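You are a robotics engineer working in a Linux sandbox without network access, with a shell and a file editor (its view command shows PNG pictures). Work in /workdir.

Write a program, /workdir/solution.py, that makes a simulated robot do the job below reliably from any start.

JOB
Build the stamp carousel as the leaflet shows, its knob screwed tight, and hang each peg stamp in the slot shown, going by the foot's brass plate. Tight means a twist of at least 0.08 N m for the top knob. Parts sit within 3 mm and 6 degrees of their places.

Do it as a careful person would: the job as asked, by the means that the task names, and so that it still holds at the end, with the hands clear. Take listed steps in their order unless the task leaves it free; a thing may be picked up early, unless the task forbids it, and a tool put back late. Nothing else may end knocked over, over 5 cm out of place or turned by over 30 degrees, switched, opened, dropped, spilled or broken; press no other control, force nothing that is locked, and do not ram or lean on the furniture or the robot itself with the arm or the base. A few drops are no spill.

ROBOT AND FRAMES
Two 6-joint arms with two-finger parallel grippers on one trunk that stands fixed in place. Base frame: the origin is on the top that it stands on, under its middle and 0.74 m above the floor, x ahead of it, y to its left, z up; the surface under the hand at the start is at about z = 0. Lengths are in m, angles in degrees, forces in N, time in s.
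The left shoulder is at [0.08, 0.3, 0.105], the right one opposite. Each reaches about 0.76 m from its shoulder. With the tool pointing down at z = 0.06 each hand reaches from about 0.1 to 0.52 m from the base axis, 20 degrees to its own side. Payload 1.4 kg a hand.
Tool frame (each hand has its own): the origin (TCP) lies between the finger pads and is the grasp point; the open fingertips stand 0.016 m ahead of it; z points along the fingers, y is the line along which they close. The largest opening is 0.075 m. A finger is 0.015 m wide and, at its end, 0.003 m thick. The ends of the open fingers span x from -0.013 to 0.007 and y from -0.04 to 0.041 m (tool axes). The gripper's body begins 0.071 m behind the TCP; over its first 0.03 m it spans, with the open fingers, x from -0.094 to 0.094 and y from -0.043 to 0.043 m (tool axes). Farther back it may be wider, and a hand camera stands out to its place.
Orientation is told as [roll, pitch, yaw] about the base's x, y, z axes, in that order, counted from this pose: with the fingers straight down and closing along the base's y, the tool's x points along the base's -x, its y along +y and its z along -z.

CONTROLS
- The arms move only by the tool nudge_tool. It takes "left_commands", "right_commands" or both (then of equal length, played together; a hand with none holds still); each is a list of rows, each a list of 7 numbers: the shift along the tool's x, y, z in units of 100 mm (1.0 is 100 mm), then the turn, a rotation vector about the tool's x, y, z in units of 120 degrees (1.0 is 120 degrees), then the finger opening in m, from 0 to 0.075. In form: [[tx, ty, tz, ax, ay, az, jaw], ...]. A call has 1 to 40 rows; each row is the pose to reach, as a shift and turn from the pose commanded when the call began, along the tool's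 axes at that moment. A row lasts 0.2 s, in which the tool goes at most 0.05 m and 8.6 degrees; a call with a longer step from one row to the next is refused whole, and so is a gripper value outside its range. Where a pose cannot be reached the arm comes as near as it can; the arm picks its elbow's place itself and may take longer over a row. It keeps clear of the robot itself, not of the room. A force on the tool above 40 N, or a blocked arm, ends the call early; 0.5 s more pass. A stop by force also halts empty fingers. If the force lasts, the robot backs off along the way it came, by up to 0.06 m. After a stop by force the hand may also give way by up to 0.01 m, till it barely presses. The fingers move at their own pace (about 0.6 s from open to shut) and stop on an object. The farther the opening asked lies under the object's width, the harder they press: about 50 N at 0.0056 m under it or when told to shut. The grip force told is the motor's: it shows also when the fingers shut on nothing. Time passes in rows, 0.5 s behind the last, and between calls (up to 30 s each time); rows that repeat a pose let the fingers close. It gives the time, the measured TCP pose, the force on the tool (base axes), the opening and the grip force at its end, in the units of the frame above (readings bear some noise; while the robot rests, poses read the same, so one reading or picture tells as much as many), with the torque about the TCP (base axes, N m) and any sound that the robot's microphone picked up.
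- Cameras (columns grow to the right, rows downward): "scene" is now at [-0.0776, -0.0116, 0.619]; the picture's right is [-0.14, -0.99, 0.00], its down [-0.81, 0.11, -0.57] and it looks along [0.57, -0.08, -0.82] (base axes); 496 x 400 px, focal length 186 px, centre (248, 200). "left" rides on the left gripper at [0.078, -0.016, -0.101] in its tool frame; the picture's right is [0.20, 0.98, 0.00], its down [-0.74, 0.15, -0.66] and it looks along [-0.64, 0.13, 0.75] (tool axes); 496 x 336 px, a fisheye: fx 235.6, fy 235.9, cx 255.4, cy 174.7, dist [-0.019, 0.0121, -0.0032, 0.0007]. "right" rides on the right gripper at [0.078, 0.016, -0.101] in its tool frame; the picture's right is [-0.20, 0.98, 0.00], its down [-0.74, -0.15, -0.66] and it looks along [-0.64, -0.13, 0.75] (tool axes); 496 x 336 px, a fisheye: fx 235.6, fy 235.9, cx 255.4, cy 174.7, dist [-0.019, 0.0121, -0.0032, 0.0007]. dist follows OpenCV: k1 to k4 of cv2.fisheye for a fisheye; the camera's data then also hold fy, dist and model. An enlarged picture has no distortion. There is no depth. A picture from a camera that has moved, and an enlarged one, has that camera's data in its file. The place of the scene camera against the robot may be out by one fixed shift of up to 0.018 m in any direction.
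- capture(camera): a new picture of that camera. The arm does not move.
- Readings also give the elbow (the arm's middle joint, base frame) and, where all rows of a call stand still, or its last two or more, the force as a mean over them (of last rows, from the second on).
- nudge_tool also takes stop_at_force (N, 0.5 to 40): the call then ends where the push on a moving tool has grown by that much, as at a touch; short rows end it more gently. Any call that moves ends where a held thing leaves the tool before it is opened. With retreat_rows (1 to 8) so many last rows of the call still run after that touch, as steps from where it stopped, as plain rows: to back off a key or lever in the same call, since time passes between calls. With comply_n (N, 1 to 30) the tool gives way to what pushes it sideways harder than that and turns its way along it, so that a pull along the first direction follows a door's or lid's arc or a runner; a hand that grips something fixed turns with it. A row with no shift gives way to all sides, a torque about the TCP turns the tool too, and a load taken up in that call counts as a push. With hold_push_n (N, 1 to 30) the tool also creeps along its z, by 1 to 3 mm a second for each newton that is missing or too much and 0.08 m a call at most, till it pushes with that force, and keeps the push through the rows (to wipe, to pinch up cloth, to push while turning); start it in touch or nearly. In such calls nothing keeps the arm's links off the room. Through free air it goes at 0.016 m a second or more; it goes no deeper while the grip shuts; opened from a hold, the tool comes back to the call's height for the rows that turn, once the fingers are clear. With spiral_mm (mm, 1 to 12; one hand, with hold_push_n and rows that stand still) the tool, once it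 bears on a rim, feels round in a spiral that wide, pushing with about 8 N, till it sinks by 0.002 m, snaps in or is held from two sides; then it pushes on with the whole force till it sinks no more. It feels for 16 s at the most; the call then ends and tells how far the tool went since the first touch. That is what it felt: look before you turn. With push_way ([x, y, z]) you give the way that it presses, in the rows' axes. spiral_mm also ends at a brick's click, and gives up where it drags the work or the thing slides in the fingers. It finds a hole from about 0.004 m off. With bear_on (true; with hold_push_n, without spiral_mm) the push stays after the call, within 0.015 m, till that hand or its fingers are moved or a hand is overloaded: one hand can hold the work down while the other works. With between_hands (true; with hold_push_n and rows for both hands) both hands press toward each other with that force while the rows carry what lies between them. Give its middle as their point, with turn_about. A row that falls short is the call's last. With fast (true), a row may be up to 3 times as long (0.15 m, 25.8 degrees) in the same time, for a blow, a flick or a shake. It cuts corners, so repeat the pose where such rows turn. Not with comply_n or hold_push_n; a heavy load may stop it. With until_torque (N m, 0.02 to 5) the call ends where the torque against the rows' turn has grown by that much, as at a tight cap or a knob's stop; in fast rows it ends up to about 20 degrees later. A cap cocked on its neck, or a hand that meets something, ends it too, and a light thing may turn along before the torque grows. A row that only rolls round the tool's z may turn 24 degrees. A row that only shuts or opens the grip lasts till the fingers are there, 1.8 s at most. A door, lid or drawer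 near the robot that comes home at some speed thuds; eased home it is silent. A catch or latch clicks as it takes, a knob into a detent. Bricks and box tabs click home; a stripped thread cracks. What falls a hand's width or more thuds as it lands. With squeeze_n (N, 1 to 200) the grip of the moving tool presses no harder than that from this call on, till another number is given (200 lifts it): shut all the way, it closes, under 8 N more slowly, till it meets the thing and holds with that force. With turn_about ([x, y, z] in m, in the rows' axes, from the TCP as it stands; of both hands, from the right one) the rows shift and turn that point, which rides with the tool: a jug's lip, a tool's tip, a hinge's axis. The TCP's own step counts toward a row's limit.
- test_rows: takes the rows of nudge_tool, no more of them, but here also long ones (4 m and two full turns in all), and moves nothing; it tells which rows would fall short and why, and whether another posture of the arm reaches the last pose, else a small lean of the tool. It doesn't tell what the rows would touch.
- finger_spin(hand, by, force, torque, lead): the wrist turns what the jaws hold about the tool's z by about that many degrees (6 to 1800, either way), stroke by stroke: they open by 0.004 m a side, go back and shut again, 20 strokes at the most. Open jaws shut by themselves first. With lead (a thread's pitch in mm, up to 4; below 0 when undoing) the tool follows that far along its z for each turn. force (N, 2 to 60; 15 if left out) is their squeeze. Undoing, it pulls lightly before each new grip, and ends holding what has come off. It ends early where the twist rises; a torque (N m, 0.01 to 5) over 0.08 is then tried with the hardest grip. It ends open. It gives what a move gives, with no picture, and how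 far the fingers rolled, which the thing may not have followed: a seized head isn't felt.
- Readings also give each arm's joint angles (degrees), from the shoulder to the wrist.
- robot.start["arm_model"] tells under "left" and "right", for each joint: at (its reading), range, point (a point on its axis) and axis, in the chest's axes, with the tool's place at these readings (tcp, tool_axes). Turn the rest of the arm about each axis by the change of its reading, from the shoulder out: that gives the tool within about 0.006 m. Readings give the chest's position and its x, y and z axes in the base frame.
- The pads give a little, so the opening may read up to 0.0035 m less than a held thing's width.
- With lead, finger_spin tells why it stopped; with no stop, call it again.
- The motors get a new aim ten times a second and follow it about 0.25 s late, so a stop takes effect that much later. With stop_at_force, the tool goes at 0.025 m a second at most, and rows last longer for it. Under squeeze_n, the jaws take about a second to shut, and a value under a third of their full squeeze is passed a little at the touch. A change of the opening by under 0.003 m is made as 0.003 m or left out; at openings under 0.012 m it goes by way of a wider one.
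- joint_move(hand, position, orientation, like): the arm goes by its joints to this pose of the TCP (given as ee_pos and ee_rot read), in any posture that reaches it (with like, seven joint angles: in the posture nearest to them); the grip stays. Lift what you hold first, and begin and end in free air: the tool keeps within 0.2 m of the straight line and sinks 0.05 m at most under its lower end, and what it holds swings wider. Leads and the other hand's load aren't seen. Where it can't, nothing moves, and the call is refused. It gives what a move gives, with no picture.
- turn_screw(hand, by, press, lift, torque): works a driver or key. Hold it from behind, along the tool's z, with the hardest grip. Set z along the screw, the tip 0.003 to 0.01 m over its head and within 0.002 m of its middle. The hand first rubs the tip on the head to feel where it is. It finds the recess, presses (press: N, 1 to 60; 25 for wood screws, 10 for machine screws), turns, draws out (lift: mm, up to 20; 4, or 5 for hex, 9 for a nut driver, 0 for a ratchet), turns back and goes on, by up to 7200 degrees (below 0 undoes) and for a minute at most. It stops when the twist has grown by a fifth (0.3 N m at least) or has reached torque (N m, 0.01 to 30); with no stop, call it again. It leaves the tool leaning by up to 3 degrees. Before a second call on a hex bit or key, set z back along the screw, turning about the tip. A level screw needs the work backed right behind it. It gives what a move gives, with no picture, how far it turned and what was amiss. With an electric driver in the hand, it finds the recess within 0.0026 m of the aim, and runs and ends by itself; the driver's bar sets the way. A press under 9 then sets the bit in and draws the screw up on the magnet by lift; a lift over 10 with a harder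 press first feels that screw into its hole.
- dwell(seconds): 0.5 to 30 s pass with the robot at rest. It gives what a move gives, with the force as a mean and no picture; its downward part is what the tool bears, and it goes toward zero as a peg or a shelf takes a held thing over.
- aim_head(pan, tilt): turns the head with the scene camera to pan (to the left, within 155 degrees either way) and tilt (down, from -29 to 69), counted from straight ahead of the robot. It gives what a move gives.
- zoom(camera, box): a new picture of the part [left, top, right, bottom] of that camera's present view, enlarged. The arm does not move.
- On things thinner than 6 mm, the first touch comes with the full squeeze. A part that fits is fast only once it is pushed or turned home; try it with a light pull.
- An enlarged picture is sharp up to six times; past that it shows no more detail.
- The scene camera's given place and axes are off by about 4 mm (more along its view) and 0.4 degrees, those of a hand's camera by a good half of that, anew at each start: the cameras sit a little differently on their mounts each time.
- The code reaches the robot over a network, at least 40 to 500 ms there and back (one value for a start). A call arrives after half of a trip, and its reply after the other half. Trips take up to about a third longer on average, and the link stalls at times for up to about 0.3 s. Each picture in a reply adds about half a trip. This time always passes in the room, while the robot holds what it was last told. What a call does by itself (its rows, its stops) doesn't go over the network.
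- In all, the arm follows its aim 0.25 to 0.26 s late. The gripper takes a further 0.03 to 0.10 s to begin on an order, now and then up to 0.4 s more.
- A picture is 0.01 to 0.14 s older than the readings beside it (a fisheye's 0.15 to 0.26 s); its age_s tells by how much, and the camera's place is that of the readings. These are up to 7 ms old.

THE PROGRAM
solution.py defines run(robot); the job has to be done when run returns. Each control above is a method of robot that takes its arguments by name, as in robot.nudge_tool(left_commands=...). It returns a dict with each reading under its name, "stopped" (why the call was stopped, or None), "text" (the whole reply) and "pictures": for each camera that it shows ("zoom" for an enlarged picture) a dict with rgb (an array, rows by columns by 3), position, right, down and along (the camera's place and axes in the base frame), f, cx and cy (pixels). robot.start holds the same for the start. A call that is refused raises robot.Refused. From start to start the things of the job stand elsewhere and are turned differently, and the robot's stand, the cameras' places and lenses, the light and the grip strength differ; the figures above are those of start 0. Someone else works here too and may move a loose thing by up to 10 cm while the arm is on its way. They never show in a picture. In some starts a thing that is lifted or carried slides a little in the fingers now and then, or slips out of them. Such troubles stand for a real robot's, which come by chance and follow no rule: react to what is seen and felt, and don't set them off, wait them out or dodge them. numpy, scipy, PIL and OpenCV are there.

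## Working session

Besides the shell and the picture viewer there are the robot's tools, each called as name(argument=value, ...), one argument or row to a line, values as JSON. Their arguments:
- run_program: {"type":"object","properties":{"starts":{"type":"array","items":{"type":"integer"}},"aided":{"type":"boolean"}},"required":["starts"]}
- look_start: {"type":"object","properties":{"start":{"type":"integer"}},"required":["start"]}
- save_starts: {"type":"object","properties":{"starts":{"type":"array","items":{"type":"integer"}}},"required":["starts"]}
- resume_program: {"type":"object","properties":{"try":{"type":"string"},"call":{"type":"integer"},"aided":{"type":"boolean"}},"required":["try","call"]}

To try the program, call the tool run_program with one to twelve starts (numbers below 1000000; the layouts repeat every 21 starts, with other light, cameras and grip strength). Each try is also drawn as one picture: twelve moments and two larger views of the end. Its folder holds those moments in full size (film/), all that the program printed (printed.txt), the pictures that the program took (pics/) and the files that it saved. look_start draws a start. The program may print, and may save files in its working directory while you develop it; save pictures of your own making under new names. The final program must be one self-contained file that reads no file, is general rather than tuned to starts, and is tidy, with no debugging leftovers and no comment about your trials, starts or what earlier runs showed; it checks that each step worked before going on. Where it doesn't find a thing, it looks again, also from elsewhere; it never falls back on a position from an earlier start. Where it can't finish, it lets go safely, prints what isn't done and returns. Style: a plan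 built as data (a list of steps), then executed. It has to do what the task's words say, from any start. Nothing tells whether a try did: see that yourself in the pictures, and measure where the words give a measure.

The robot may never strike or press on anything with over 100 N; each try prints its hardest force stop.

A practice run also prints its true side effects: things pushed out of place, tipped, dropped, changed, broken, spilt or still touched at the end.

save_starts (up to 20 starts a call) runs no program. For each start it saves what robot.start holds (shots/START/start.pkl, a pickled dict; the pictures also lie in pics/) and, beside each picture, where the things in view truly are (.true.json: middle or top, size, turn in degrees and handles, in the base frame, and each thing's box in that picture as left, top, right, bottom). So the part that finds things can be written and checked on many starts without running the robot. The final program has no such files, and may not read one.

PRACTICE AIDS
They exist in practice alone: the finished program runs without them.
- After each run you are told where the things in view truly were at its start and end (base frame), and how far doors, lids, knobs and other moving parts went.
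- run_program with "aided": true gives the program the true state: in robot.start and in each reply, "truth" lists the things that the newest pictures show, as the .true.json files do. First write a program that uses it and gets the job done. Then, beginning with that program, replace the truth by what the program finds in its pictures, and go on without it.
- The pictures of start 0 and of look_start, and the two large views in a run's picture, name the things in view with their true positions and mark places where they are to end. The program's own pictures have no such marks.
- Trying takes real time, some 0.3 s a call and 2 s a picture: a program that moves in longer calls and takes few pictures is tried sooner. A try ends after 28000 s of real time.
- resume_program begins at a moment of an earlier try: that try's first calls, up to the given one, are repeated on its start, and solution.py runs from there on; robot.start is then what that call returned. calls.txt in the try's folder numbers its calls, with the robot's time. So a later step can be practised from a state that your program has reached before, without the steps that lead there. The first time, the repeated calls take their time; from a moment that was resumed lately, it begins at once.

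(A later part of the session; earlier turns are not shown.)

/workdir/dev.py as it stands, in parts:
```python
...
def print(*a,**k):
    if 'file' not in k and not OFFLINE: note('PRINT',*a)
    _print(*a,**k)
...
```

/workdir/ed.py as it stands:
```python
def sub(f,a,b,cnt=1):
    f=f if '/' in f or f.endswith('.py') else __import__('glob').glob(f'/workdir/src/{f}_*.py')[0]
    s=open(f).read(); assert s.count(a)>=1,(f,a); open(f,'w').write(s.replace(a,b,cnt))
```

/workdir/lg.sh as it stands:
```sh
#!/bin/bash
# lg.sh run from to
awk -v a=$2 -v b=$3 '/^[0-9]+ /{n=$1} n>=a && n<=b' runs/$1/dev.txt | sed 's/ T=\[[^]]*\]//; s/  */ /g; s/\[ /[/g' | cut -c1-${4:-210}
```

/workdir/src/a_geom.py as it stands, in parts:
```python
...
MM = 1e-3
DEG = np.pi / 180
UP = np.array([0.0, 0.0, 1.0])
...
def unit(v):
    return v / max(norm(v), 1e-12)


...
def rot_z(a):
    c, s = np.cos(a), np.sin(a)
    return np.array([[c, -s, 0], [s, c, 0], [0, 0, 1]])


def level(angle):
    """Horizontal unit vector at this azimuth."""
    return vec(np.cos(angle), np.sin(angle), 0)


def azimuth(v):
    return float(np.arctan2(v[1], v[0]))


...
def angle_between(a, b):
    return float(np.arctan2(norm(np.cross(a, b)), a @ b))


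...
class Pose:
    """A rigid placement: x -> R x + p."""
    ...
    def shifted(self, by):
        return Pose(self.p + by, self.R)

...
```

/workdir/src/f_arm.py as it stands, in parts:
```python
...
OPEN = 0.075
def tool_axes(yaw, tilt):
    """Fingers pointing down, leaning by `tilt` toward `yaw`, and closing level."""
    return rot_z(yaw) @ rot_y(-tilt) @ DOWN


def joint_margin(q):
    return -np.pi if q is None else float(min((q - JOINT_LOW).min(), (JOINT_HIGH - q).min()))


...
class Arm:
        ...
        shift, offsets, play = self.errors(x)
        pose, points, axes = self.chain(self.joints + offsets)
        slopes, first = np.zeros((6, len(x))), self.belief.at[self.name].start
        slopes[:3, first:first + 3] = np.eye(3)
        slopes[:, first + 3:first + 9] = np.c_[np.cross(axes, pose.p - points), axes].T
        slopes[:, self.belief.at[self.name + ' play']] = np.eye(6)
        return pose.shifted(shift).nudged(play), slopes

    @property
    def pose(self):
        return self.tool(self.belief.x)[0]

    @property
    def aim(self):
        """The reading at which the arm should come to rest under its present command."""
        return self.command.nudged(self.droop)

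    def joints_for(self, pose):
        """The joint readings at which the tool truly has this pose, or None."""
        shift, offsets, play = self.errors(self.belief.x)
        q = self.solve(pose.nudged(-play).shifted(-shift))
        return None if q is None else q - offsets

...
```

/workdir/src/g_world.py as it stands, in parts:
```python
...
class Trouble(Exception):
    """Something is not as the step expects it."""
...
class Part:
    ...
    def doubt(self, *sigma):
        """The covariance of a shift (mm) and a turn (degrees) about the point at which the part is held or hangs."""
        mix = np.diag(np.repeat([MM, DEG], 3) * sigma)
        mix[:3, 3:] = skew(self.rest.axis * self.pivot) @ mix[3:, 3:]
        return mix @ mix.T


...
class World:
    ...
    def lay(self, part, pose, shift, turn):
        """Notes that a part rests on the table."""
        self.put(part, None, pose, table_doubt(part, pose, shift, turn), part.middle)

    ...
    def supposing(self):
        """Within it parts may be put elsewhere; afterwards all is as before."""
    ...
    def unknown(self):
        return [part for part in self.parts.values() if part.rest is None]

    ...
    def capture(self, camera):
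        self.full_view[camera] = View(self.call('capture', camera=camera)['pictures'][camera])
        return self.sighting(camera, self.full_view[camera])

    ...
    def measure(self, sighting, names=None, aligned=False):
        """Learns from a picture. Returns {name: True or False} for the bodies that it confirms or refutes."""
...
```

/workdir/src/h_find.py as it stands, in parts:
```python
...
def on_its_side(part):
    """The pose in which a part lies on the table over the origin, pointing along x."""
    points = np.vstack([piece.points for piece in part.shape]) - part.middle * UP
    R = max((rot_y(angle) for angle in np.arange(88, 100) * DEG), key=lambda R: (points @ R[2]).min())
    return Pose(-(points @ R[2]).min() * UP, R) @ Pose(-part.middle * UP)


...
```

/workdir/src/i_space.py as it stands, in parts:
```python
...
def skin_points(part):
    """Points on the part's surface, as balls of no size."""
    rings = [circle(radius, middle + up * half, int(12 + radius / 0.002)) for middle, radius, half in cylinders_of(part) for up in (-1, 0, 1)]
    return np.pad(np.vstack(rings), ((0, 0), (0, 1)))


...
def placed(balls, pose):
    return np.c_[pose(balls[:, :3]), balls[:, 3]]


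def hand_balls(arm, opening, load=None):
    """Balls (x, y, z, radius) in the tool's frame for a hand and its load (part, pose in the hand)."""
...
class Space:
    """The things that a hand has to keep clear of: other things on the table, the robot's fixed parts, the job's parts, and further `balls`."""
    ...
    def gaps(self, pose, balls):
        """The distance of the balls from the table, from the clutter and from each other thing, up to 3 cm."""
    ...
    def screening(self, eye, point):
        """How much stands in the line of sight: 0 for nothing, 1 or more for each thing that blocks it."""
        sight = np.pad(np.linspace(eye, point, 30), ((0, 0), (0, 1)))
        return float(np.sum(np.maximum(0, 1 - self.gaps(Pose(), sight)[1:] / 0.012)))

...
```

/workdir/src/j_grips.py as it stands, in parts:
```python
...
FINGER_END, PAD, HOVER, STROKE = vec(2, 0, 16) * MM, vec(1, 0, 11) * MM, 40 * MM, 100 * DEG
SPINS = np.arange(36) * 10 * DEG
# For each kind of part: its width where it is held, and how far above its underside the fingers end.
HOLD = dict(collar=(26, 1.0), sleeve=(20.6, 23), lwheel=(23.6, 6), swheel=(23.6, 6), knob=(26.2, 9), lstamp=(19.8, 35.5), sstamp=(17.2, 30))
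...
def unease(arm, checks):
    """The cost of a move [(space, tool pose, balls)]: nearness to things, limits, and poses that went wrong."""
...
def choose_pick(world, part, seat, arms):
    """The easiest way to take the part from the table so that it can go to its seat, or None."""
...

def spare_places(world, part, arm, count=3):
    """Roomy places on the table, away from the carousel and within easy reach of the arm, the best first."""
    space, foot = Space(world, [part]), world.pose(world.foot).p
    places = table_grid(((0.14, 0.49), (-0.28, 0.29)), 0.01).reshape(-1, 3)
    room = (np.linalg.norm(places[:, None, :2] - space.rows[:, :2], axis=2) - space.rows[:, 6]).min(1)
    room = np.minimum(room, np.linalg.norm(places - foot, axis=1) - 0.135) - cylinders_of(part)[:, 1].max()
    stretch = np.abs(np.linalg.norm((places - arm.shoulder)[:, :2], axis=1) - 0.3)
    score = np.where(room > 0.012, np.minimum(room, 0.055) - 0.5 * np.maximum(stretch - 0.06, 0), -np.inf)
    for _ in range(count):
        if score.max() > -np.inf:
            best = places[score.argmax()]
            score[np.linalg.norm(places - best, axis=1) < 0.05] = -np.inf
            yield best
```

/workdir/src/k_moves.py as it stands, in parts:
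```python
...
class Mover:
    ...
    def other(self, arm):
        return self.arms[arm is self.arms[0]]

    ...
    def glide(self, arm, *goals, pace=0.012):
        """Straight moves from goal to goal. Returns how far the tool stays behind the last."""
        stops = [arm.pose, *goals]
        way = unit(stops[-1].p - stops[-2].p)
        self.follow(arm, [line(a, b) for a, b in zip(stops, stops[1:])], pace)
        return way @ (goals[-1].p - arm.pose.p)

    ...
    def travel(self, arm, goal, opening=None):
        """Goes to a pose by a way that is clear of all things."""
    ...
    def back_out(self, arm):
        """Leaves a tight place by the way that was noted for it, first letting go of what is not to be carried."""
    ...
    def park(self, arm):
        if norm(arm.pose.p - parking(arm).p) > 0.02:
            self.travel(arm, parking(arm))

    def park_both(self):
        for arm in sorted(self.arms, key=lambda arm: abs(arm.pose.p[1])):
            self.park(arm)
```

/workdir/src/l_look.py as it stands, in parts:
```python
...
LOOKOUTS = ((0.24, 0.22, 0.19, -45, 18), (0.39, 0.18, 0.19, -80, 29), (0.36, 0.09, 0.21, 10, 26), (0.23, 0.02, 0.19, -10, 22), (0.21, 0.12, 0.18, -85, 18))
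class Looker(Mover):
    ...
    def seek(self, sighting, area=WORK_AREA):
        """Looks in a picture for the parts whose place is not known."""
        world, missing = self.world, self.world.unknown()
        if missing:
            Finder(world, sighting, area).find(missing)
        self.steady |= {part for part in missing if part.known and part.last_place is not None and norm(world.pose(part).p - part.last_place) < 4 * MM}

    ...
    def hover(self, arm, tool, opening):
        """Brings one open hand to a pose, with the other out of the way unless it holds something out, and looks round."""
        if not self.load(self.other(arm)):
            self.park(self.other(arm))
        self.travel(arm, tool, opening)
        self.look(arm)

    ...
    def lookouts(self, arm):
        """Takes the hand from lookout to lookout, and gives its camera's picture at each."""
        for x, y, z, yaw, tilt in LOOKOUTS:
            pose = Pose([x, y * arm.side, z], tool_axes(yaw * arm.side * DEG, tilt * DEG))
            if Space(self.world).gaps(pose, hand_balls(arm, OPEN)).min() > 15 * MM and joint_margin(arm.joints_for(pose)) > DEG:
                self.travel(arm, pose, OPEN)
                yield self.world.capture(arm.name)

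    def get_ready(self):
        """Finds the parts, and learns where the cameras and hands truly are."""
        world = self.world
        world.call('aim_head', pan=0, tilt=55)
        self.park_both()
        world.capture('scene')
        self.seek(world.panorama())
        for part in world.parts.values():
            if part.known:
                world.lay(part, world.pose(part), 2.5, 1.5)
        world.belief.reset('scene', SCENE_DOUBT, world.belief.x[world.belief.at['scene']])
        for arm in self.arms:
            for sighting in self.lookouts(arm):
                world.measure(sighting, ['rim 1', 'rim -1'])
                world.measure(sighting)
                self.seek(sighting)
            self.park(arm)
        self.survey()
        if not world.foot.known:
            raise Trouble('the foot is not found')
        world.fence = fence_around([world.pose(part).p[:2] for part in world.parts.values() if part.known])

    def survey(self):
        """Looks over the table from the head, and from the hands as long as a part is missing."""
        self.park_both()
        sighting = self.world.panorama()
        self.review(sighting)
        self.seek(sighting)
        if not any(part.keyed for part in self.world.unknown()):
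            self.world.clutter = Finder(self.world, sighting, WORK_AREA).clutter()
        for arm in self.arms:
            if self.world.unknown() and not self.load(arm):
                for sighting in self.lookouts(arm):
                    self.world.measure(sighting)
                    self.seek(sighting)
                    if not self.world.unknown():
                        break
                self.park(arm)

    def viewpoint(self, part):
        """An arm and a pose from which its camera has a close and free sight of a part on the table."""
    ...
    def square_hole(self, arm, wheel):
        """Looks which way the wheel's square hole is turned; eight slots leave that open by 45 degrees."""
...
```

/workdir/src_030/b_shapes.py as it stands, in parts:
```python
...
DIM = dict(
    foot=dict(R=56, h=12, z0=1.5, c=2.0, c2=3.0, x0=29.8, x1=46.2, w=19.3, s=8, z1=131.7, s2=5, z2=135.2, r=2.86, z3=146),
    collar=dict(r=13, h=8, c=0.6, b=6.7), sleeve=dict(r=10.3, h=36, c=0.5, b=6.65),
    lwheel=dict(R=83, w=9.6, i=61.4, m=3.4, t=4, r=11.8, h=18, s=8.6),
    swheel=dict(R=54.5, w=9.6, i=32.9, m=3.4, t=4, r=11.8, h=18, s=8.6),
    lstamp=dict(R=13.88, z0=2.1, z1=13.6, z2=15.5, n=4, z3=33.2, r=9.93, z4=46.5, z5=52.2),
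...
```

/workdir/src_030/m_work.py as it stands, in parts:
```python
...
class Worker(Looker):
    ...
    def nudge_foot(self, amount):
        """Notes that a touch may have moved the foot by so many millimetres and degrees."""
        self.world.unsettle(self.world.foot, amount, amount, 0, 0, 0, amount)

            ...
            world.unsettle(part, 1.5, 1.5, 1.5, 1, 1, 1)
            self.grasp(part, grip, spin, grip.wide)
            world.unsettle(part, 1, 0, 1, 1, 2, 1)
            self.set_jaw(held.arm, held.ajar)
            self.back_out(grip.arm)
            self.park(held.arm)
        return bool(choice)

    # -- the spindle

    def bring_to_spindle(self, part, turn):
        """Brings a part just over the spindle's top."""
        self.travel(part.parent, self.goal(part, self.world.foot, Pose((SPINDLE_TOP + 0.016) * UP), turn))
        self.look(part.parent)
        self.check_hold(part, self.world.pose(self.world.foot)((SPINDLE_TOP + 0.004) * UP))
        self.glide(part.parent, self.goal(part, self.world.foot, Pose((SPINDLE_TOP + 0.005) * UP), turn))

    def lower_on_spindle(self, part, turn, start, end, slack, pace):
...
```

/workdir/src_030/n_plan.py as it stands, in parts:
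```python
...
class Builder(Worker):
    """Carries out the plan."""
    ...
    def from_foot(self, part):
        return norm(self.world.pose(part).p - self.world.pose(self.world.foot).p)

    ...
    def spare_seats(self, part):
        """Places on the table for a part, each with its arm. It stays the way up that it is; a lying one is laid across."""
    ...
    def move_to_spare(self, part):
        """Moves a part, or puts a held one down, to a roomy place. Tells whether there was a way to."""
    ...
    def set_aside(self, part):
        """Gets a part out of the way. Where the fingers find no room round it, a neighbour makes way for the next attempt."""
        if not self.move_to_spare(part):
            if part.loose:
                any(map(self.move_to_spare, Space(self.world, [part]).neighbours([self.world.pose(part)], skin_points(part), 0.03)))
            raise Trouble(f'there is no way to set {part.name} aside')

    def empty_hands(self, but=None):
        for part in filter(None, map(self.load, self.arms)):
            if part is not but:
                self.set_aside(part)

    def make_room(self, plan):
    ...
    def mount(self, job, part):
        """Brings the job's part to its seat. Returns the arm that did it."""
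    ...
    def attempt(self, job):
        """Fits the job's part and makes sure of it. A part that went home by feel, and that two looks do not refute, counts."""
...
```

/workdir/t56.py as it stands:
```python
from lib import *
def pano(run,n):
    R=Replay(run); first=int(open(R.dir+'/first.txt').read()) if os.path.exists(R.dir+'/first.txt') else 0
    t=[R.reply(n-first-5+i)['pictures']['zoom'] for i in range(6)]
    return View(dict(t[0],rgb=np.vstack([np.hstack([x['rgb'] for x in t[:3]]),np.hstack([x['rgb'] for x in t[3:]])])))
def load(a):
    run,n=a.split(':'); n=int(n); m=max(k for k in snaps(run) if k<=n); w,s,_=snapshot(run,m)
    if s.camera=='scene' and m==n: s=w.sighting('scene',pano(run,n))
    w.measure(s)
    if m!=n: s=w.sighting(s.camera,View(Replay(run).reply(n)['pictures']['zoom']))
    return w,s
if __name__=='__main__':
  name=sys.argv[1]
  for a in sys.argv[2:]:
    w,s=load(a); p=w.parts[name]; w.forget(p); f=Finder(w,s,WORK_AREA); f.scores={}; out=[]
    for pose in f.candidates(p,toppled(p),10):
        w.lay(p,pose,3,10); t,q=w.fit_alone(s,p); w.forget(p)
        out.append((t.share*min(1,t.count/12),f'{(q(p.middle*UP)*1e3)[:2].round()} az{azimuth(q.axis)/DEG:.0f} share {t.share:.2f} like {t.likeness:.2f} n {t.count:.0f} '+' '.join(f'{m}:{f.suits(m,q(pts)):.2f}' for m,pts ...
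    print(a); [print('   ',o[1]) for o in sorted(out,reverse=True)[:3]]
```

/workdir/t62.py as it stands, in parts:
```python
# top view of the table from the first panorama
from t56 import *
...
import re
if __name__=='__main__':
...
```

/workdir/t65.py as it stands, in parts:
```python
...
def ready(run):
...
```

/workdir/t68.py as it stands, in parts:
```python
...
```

View /workdir/o.png

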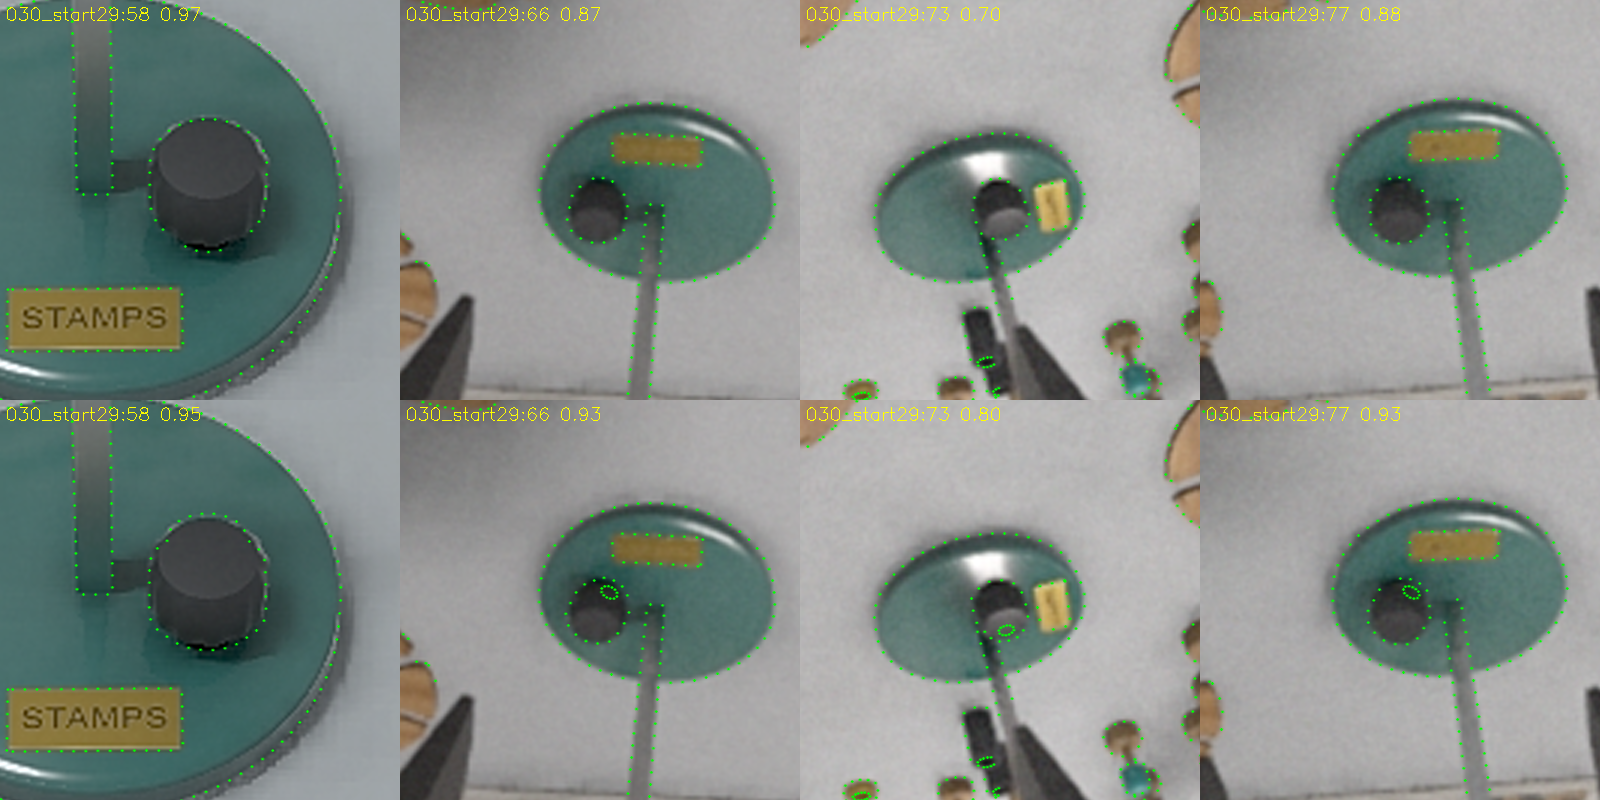

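```bash
cd /workdir && (python3 t68.py ghost 030_start25:305 030_start25:307 030_start25:309 030_start25:313 030_start25:315 030_start29:58 > o1.txt 2>&1 & python3 t68.py ghost 030_start37:277 028_start13:251 028_start13:359 030_start25:318 030_start25:320 030_start25:324 > o2.txt 2>&1; wait); cat o1.txt o2.txt
```

```text
030_start25:305 scene sleeve1/table:0.57 knob/table:0.69 grey/swheel:0.52
030_start25:307 left sleeve1/table:0.52 sleeve1/foot:0.52 white/table:0.53 grey/table:0.60
030_start25:309 left sleeve1/table:0.52 sleeve1/foot:0.50
030_start25:313 left brown/lwheel:0.63
030_start25:315 left 
030_start29:58 scene collar1/foot:0.52 sleeve1/table:0.63 knob/table:0.59 knob/foot:0.97 white/table:0.59 grey/lwheel:0.52 grey/swheel:0.50 brown/swheel:0.52
030_start37:277 scene sleeve1/table:0.61 knob/table:0.54 white/lwheel:0.51 grey/lwheel:0.55 grey/swheel:0.53
028_start13:251 scene collar1/table:0.54 sleeve1/table:0.56 knob/table:0.58 white/lwheel:0.56 grey/lwheel:0.50
028_start13:359 scene collar1/table:0.59 sleeve1/table:0.59 knob/table:0.55 white/lwheel:0.56 grey/lwheel:0.51
030_start25:318 right sleeve1/table:0.55
030_start25:320 right 
030_start25:324 right sleeve1/foot:0.56 grey/lwheel:0.52
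```

```bash
cd /workdir && cat t55.py; ./lg.sh 030_start25 285 312 150; python3 t55.py 030_start25:307 030_start25:309 030_start25:318 030_start25:320
```

```text
from lib import *
ims=[]
for a in sys.argv[1:]:
    run,n=a.split(':'); R=Replay(run); first=int(open(R.dir+'/first.txt').read()) if os.path.exists(R.dir+'/first.txt') else 0
    im=list(R.reply(int(n)-first)['pictures'].values())[0]['rgb'][:,:,::-1]; im=(255*(im/255.)**0.8).astype('u1')
    ims.append(cv2.copyMakeBorder(im,0,496-im.shape[0],0,496-im.shape[1],0))
while len(ims)%3 and len(ims)>3: ims.append(0*ims[0])
cv2.imwrite('o.png',np.vstack([np.hstack(ims[i:i+3]) for i in range(0,len(ims),3)]))
285 move left 14 t=483.6 at=[221.8 359.8 251.2] miss=[-1.5 -0.4 -0.4 -0.1 0.3 -0.4] w=28.6 F=[-0.2, -0.3, -0.4] 
286 see scene zoom n=439 low=
END the inspection calls 2 real 3 cpu 0
CHECKPOINT 287 the inspection
===== sleeve2 right tilt 34 spin 30 cost 1.0/0.0 at [506.5 -21.3 0. ] out [0. 0. 0.]
288 move right 21 t=490.7 at=[497.2 -24. 81.3] miss=[3.1 -1.1 -1. 0.1 -0.4 -0. ] w=35.7 F=[-1.3, -1.3, -0.4] 
289 see right full n=99 low= dtool=[-0.1 1. 0.5 -0. 0.1 0.1]
290 move right 6 t=493.1 at=[500.5 -24.9 56.9] miss=[-0.2 -0.2 -0.9 -0.4 0.1 0.2] w=35.7 F=[0.0, 0.0, 0.2] 
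291 see right zoom n=133 low= dtool=[1.9 -0.3 -0.4 0. -0.2 0. ]
292 move right 5 t=495.2 at=[500.4 -25.3 40. ] miss=[-0.6 0.4 0.1 -0.2 0.2 0.1] w=35.7 F=[0.9, 0.2, 1.0] 
293 move right 3 t=497.4 at=[501.4 -23.9 40.2] miss=[-1.4 -1.2 -0.2 -0.2 0.3 -0. ] w=20.1 F=[2.1, 0.9, 2.5] 
294 move right 6 t=499.3 at=[501. -24.2 78.4] miss=[-0.7 1.2 2. 0.2 -0.2 0.2] w=20.1 F=[0.5, 0.9, -0.1] 
296 move right 14 t=501.9 at=[500.1 -23.6 191.9] miss=[-175.5 54.3 9.4 -0.3 -0.2 24.3] w=0.0 F=[-1.9, -0.8, -2.3] stopped in row 5 (right hand): the h
PRINT the upper sleeve: sleeve2 has slipped out of the fingers
297 move right 3 t=505.1 at=[500.4 -23.8 190.3] miss=[-0.4 0.2 1.7 0.1 -0.2 0. ] w=10.2 F=[1.4, 1.0, 0.4] 
298 move right 8 t=507.5 at=[500.6 -23. 232. ] miss=[-0.6 -0.6 -0.1 0. 0. 0.1] w=10.2 F=[-1.4, -1.6, -1.8] 
299 move right 20 t=512.2 at=[218.3 -360.2 251. ] miss=[1.7 0.3 -1. 0. -0. -0. ] w=10.2 F=[0.5, -0.7, -0.5] 
305 see scene zoom n=635 low=
find scene sleeve2:0.57
306 move left 10 t=521.7 at=[240.1 221.3 191.1] miss=[-0. -1.3 -1.1 -0.1 -0.1 0. ] w=75.1 F=[0.1, 0.1, 0.1] 
307 see left full n=164 low= dtool=[0.1 -0.5 0.8 -0.2 -0.1 0. ]
find left sleeve2:0.52
308 move left 8 t=529.1 at=[389.6 182. 190.6] miss=[0.4 -1.5 -1.2 -0.1 0.3 -0.3] w=75.1 F=[-1.0, 0.8, -0.7] 
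309 see left full n=156 low= dtool=[0.5 -0.3 0.9 -0. 0. 0.1]
find left sleeve2:0.49
310 move left 15 t=537.7 at=[361.4 89.5 208. ] miss=[-1.8 0.8 1.1 0.3 -0.1 0.5] w=75.1 F=[-0.9, 0.3, -0.9] 
311 see left full n=78 low= dtool=[-0.4 -1.4 0.3 -0.1 -0. -0. ]
find left sleeve2:0.00
312 move left 7 t=542.1 at=[231.8 20.7 189.2] miss=[-1.4 0.4 0.4 -0.3 0.3 0.1] w=75.1 F=[0.4, -0.9, 0.8] 
```

View /workdir/o.png

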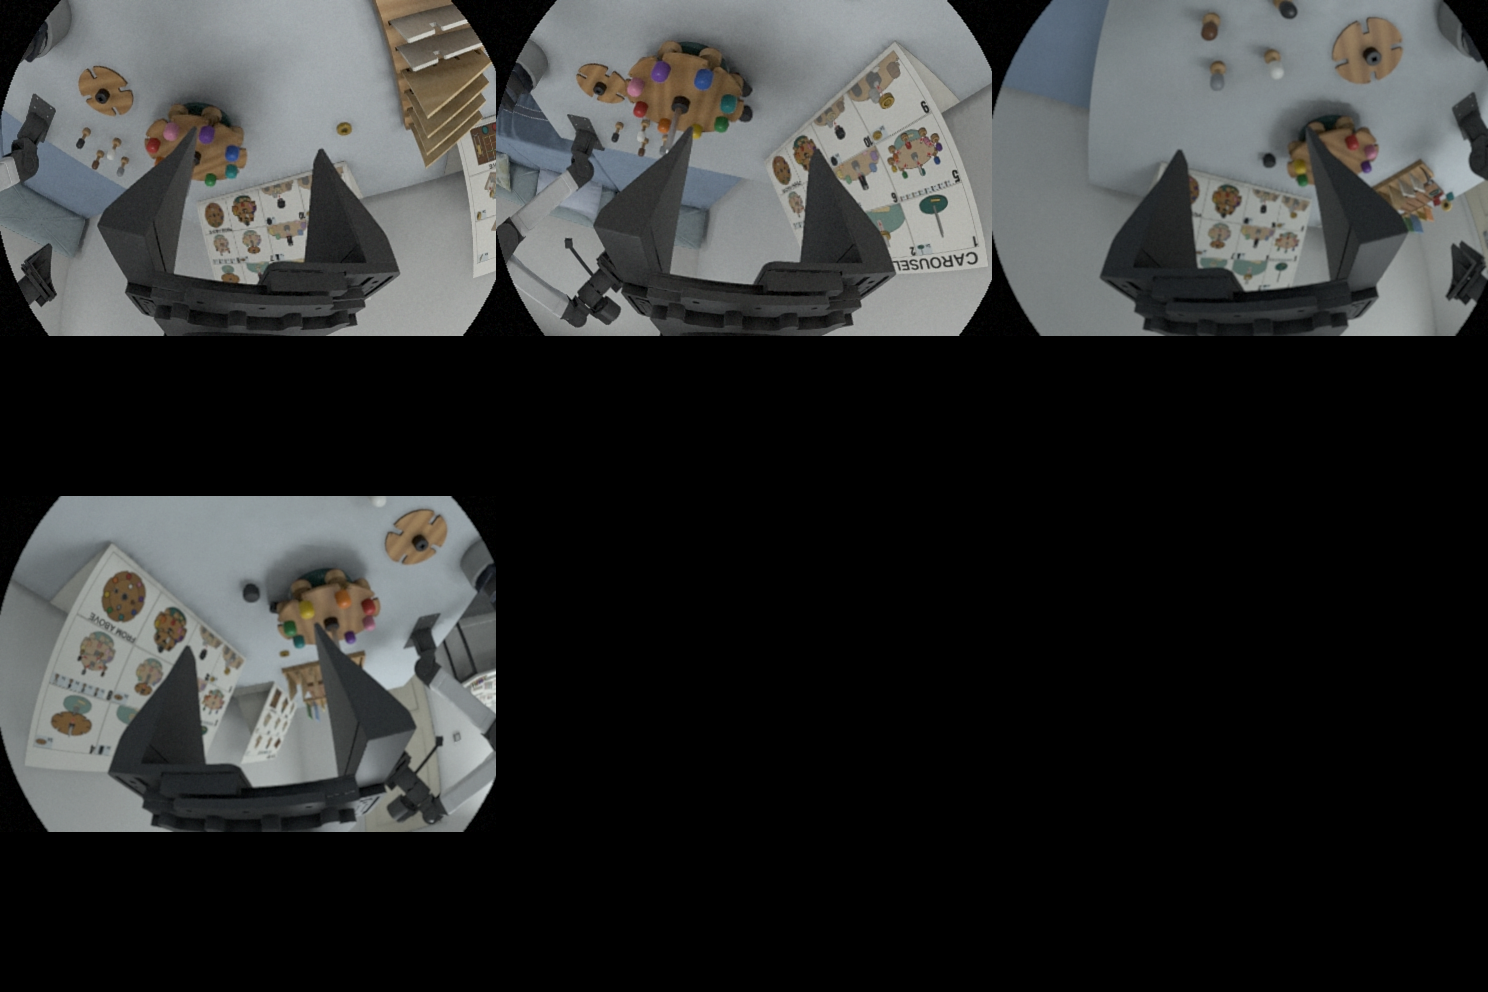

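```bash
cd /workdir
python3 - <<'EOF'
from ed import sub
sub('g','''    @property
    def held(self):''','''    @property
    def perched(self):
        """It has come to rest on a disc, not on the table."""
        return self.loose and min(self.rest(piece.points)[:, 2].min() for piece in self.shape) > 2 * MM

    @property
    def held(self):''')
sub('j','''def spare_places(''','''def choose_push(world, part):
    """The easiest way to slide the carousel off a part by a tooth of its large wheel: arm, tool pose at the rim, direction. Or None."""
    wheel, built = world.parts['lwheel'], [world.foot] + [other for other in world.parts.values() if other.mounted]
    hub, skin = world.pose(wheel), np.vstack([placed(skin_points(other), world.pose(other)) for other in built])
    before, touching, after = Space(world), Space(world, [wheel]), Space(world, built + [part])
    options, toward = [], unit((world.pose(part)(part.middle * UP) - hub.p) * [1, 1, 0])
    for way in (level(azimuth(hub.R[:, 0]) + k * np.pi / 4) for k in range(8)):
        if way @ toward < -0.3 and after.gaps(Pose(PUSH * way), skin)[1:].min() > 5 * MM:
            for arm, yaw, tilt in product(world.arms.values(), SPINS, (-10, 5, 20)):
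                tool = Pose(hub.p - (DIM['lwheel']['R'] + 4) * MM * way - 6 * MM * UP, tool_axes(yaw, tilt * DEG)) @ Pose(-FINGER_END)
                stops = (before, HOVER * UP - STAND_OFF * way), (before, -STAND_OFF * way), (touching, 0), (after, PUSH * way)
                cost = unease(arm, [(space, tool.shifted(shift), hand_balls(arm, 0)) for space, shift in stops])
                options.append((cost + 20 * way @ toward, arm, tool, way))
    cost, *push = min(options, key=lambda option: option[0], default=[np.inf])
    return push if cost < np.inf else None


def spare_places(''')
sub('j',"SPINS = np.arange(36) * 10 * DEG\n","SPINS, PUSH, STAND_OFF = np.arange(36) * 10 * DEG, 42 * MM, 14 * MM\n")
sub('m','''    # -- the spindle
''','''    def push_carousel(self, part):
        """Slides the carousel a little off a part that lies under its rim, with shut fingers. Tells whether there was a way to."""
        world = self.world
        push = choose_push(world, part)
        if push:
            arm, tool, way = push
            self.hover(arm, tool.shifted(HOVER * UP - STAND_OFF * way), 1 * MM)
            arm.way_back = [arm.pose.shifted(-HOVER * UP), arm.pose]
            self.glide(arm, tool.shifted(-STAND_OFF * way))
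            try:
                behind = self.glide(arm, tool.shifted(0.7 * PUSH * way), pace=0.003)
                self.glide(arm, tool.shifted((PUSH + min(behind, 0.015)) * way), pace=0.003)
            finally:
                world.foot.rest = world.foot.rest.shifted(max(0, way @ (arm.pose.p - tool.p)) * way)
                self.nudge_foot(3)
            self.back_out(arm)
            self.survey()
        return bool(push)

    # -- the spindle
''')
sub('n','''        """Gets a part out of the way. Where the fingers find no room round it, a neighbour makes way for the next attempt."""
        if not self.move_to_spare(part):
            if part.loose:
''','''        """Gets a part out of the way. Where the fingers find no room round it, the carousel or a neighbour makes way."""
        if not self.move_to_spare(part):
            covered = self.world.parts['lwheel'].mounted and not part.perched and self.from_foot(part) < 0.125
            if part.loose and not (covered and self.push_carousel(part)):
''')
sub('n','''    def empty_hands(self, but=None):
        for part in filter(None, map(self.load, self.arms)):
            if part is not but:
                self.set_aside(part)
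''','''    def clear_away(self, but=None):
        """Sets aside what is in a hand or has fallen onto a disc."""
        for part in sorted(self.world.parts.values(), key=lambda part: not part.held):
            if part is not but and (part.held or part.perched):
                self.set_aside(part)
''')
sub('n','empty_hands','clear_away',9)
EOF
grep -n "lookouts\|viewpoint" src/*.py dev.py
```

```text
src/l_look.py:51:    def lookouts(self, arm):
src/l_look.py:71:            for sighting in self.lookouts(arm):
src/l_look.py:91:                for sighting in self.lookouts(arm):
src/l_look.py:98:    def viewpoint(self, part):
src/l_look.py:112:        world, (arm, tool) = self.world, self.viewpoint(part)
```

```bash
cd /workdir && python3 - <<'EOF'
from ed import sub
sub('m','''            self.hover(arm, tool.shifted(HOVER * UP - STAND_OFF * way), 1 * MM)
            arm.way_back = [arm.pose.shifted(-HOVER * UP), arm.pose]
            self.glide(arm, tool.shifted(-STAND_OFF * way))
''','''            beside, over = tool.shifted(-STAND_OFF * way), tool.shifted(HOVER * UP - STAND_OFF * way)
            self.hover(arm, over, 1 * MM)
            arm.way_back = [beside, over]
            self.glide(arm, beside)
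''')
sub('m','''                self.nudge_foot(3)
            self.back_out(arm)
            self.survey()
''','''                self.nudge_foot(4)
            self.back_out(arm)
            self.survey()
''')
sub('l','''        for arm in self.arms:
            if self.world.unknown() and not self.load(arm):
                for sighting in self.lookouts(arm):
                    self.world.measure(sighting)
                    self.seek(sighting)
                    if not self.world.unknown():
                        break
                self.park(arm)

    def viewpoint(self, part):
        """An arm and a pose from which its camera has a close and free sight of a part on the table."""
        space, middle, options = Space(self.world, [part]), self.world.pose(part)(part.middle * UP), []
        for arm, yaw, back in product(self.arms, SPINS[::2], (0, 0.04, 0.08)):
            tool = Pose(middle + 0.075 * UP - back * level(yaw), tool_axes(yaw, 22 * DEG))
            cost = unease(arm, [(space, tool, hand_balls(arm, OPEN))]) + 6 * space.screening(tool(arm.mount.p), middle)
            options.append((cost + back / 0.02, arm, tool))
        cost, arm, tool = min(options, key=lambda option: option[0])
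        if cost == np.inf:
            raise Trouble(f'{part.name} is out of reach')
        return arm, tool

    def examine(self, part):
        """Looks closely at a part on the table where its pose is open to doubt."""
        world, (arm, tool) = self.world, self.viewpoint(part)
        self.hover(arm, tool, OPEN)
        if part.name == 'lwheel':
            return self.square_hole(arm, part)
        middle = world.pose(part)(part.middle * UP)
        sighting''','''        for arm, pose in self.lookouts() if self.world.unknown() else ():
            if not self.load(arm):
                sighting = self.look_from(arm, pose)
                self.world.measure(sighting)
                self.seek(sighting)
                if not self.world.unknown():
                    break
        self.park_both()

    def viewpoint(self, point, without=()):
        """An arm and a pose from which its camera has a close and free sight of a point near the table, or None."""
        space, options = Space(self.world, without), []
        for arm, yaw, back, tilt in product(self.arms, SPINS[::2], (0, 0.04, 0.08), (22, 44)):
            tool = Pose(point + 0.075 * UP - back * level(yaw), tool_axes(yaw, tilt * DEG))
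            cost = unease(arm, [(space, tool, hand_balls(arm, OPEN))]) + 6 * space.screening(tool(arm.mount.p), point)
            options.append((cost + back / 0.02 + tilt / 10, arm, tool))
        cost, *view = min(options, key=lambda option: option[0])
        return view if cost < np.inf else None

    def examine(self, part):
        """Looks closely at a part on the table where its pose is open to doubt."""
        world, middle = self.world, self.world.pose(part)(part.middle * UP)
        view = self.viewpoint(middle, [part])
        if not view:
            raise Trouble(f'{part.name} is out of reach')
        arm, tool = view
        self.hover(arm, tool, OPEN)
        if part.name == 'lwheel':
            return self.square_hole(arm, part)
        middle = world.pose(part)(part.middle * UP)
        sighting''')
sub('l','''    def lookouts(self, arm):
        """Takes the hand from lookout to lookout, and gives its camera's picture at each."""
        for x, y, z, yaw, tilt in LOOKOUTS:
            pose = Pose([x, y * arm.side, z], tool_axes(yaw * arm.side * DEG, tilt * DEG))
            if Space(self.world).gaps(pose, hand_balls(arm, OPEN)).min() > 15 * MM and joint_margin(arm.joints_for(pose)) > DEG:
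                self.travel(arm, pose, OPEN)
                yield self.world.capture(arm.name)
''','''    def lookouts(self):
        """Arms and poses from which their cameras overlook the table, and then the places under the large wheel's rim."""
        world = self.world
        for arm, (x, y, z, yaw, tilt) in product(self.arms, LOOKOUTS):
            pose = Pose([x, y * arm.side, z], tool_axes(yaw * arm.side * DEG, tilt * DEG))
            if Space(world).gaps(pose, hand_balls(arm, OPEN)).min() > 15 * MM and joint_margin(arm.joints_for(pose)) > DEG:
                yield arm, pose
        if world.parts['lwheel'].mounted and world.foot.known:
            yield from filter(None, (self.viewpoint(world.pose(world.foot).p + 0.085 * level(angle) + 0.013 * UP) for angle in SPINS[2::4]))

    def look_from(self, arm, pose):
        self.park(self.other(arm))
        self.travel(arm, pose, OPEN)
        return self.world.capture(arm.name)
''')
sub('l','''        for arm in self.arms:
            for sighting in self.lookouts(arm):
                world.measure(sighting, ['rim 1', 'rim -1'])
                world.measure(sighting)
                self.seek(sighting)
            self.park(arm)
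        self.survey()''','''        for arm, pose in self.lookouts():
            sighting = self.look_from(arm, pose)
            world.measure(sighting, ['rim 1', 'rim -1'])
            world.measure(sighting)
            self.seek(sighting)
        self.survey()''')
EOF
cat > t70.py <<'EOF'
from t56 import *
import t65
run='030_start25'; w,s=load(run+':305'); w.clutter=t65.ready(run)[0].clutter; k=Builder(w); F=w.pose(w.foot).p; print(F)
t=time.time()
for arm,pose in list(k.lookouts())[8:]:
    eye=pose(arm.mount.p); print(arm.name,(pose.p-F)*1e3,'yaw %.0f tilt %.0f'%(azimuth(pose.axis)/DEG,angle_between(pose.axis,-UP)/DEG),'eye',(eye-F)*1e3)
print(time.time()-t)
p=w.parts['sleeve2']
for ang in range(0,360,40):
  for r,way in ((0.07,90),(0.085,0),(0.085,90)):
    with w.supposing():
        pose=Pose(F+r*level(ang*DEG),rot_z((ang+way)*DEG))@on_its_side(p); w.lay(p,pose,0,0); t=time.time()
        def can(): return [pk and round(pk.cost) for pk in (choose_pick(w,p,s,[a]) for a,s in list(k.spare_seats(p))[::6])]
        a=can(); push=choose_push(w,p); t=time.time()-t; b=None
        if push: w.foot.rest=w.foot.rest.shifted(PUSH*push[2]); b=can()
        print(ang,r,way,'direct',a,'push',push and (push[0].name,round(azimuth(push[2])/DEG),'yaw %.0f tilt %.0f'%(azimuth(-push[1].R[:,0])/DEG,angle_between(push[1].axis,-UP)/DEG)),'after',b,'%.1fs'%t,flush=True)
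EOF
python3 t70.py
```

```text
[0.33 0.03 0.  ]
right [-101.7   -51.37  190.  ] yaw 10 tilt 22 eye [-213.1   -54.14  254.18]
right [-121.7  -151.37  180.  ] yaw 85 tilt 18 eye [-147.44 -254.96  251.72]
left [86.82 68.46 88.  ] yaw -100 tilt 22 eye [ 90.83 180.54 151.74]
left [42.5  73.61 88.  ] yaw -100 tilt 22 eye [ 46.51 185.69 151.74]
left [-45.4  109.42  88.  ] yaw -40 tilt 22 eye [-140.46  168.93  151.74]
left [-65.11  54.64  88.  ] yaw -120 tilt 22 eye [-23.01 158.58 151.74]
right [-85.   0.  88.] yaw 80 tilt 22 eye [-120.5  -105.64  152.18]
right [-65.11 -54.64  88.  ] yaw 120 tilt 22 eye [ -24.41 -158.38  152.18]
right [-14.76 -83.71  88.  ] yaw 60 tilt 22 eye [ -84.25 -170.83  152.18]
right [ 42.5  -73.61  88.  ] yaw 80 tilt 22 eye [   7.   -179.25  152.18]
right [ 79.87 -29.07  88.  ] yaw 100 tilt 22 eye [  82.65 -140.48  152.18]
0.9063150882720947
0 0.07 90 direct [None, None] push ('left', -176, 'yaw -50 tilt 20') after [None, None] 0.4s
0 0.085 0 direct [None, None] push ('left', -176, 'yaw -50 tilt 20') after [15, None] 0.4s
0 0.085 90 direct [None, None] push ('left', -176, 'yaw -50 tilt 20') after [26, 164] 0.4s
40 0.07 90 direct [None, None] push ('left', -131, 'yaw 80 tilt 10') after [9, 53] 0.5s
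40 0.085 0 direct [None, None] push ('left', -131, 'yaw 80 tilt 10') after [2, 193] 0.5s
40 0.085 90 direct [None, None] push ('left', -131, 'yaw 80 tilt 10') after [2, None] 0.4s
80 0.07 90 direct [None, None] push ('left', -86, 'yaw 10 tilt 5') after [8, 47] 0.4s
80 0.085 0 direct [None, None] push ('left', -86, 'yaw 10 tilt 5') after [1, 41] 0.4s
80 0.085 90 direct [26, None] push ('left', -86, 'yaw 10 tilt 5') after [2, 35] 0.4s
120 0.07 90 direct [None, None] push ('left', -86, 'yaw 10 tilt 5') after [None, None] 0.7s
120 0.085 0 direct [None, None] push ('left', -86, 'yaw 10 tilt 5') after [2, 122] 0.6s
120 0.085 90 direct [None, None] push ('left', -86, 'yaw 10 tilt 5') after [12, 44] 0.7s
160 0.07 90 direct [None, None] push ('left', 4, 'yaw -90 tilt 5') after [None, 40] 0.8s
160 0.085 0 direct [None, None] push ('left', 4, 'yaw -90 tilt 5') after [2, 30] 0.8s
160 0.085 90 direct [None, 71] push ('left', 4, 'yaw -90 tilt 5') after [3, 31] 0.8s
200 0.07 90 direct [None, None] push ('left', 4, 'yaw -90 tilt 5') after [6, None] 0.6s
200 0.085 0 direct [None, None] push ('left', 4, 'yaw -90 tilt 5') after [1, 29] 0.6s
200 0.085 90 direct [21, None] push ('left', 4, 'yaw -90 tilt 5') after [4, 34] 0.6s
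240 0.07 90 direct [None, None] push ('right', 49, 'yaw 150 tilt 5') after [None, 12] 0.8s
240 0.085 0 direct [None, None] push ('right', 49, 'yaw 150 tilt 5') after [29, None] 0.8s
240 0.085 90 direct [None, None] push ('right', 49, 'yaw 150 tilt 5') after [33, 7] 0.8s
280 0.07 90 direct [None, None] push ('right', 94, 'yaw -0 tilt 5') after [59, None] 0.7s
280 0.085 0 direct [None, None] push ('right', 94, 'yaw -0 tilt 5') after [29, None] 0.7s
280 0.085 90 direct [81, None] push ('right', 94, 'yaw -0 tilt 5') after [51, 7] 0.7s
320 0.07 90 direct [None, None] push ('right', 139, 'yaw -60 tilt 10') after [51, None] 0.5s
320 0.085 0 direct [None, None] push ('right', 139, 'yaw -60 tilt 10') after [34, None] 0.5s
320 0.085 90 direct [None, None] push ('right', 139, 'yaw -60 tilt 10') after [163, None] 0.5s
```

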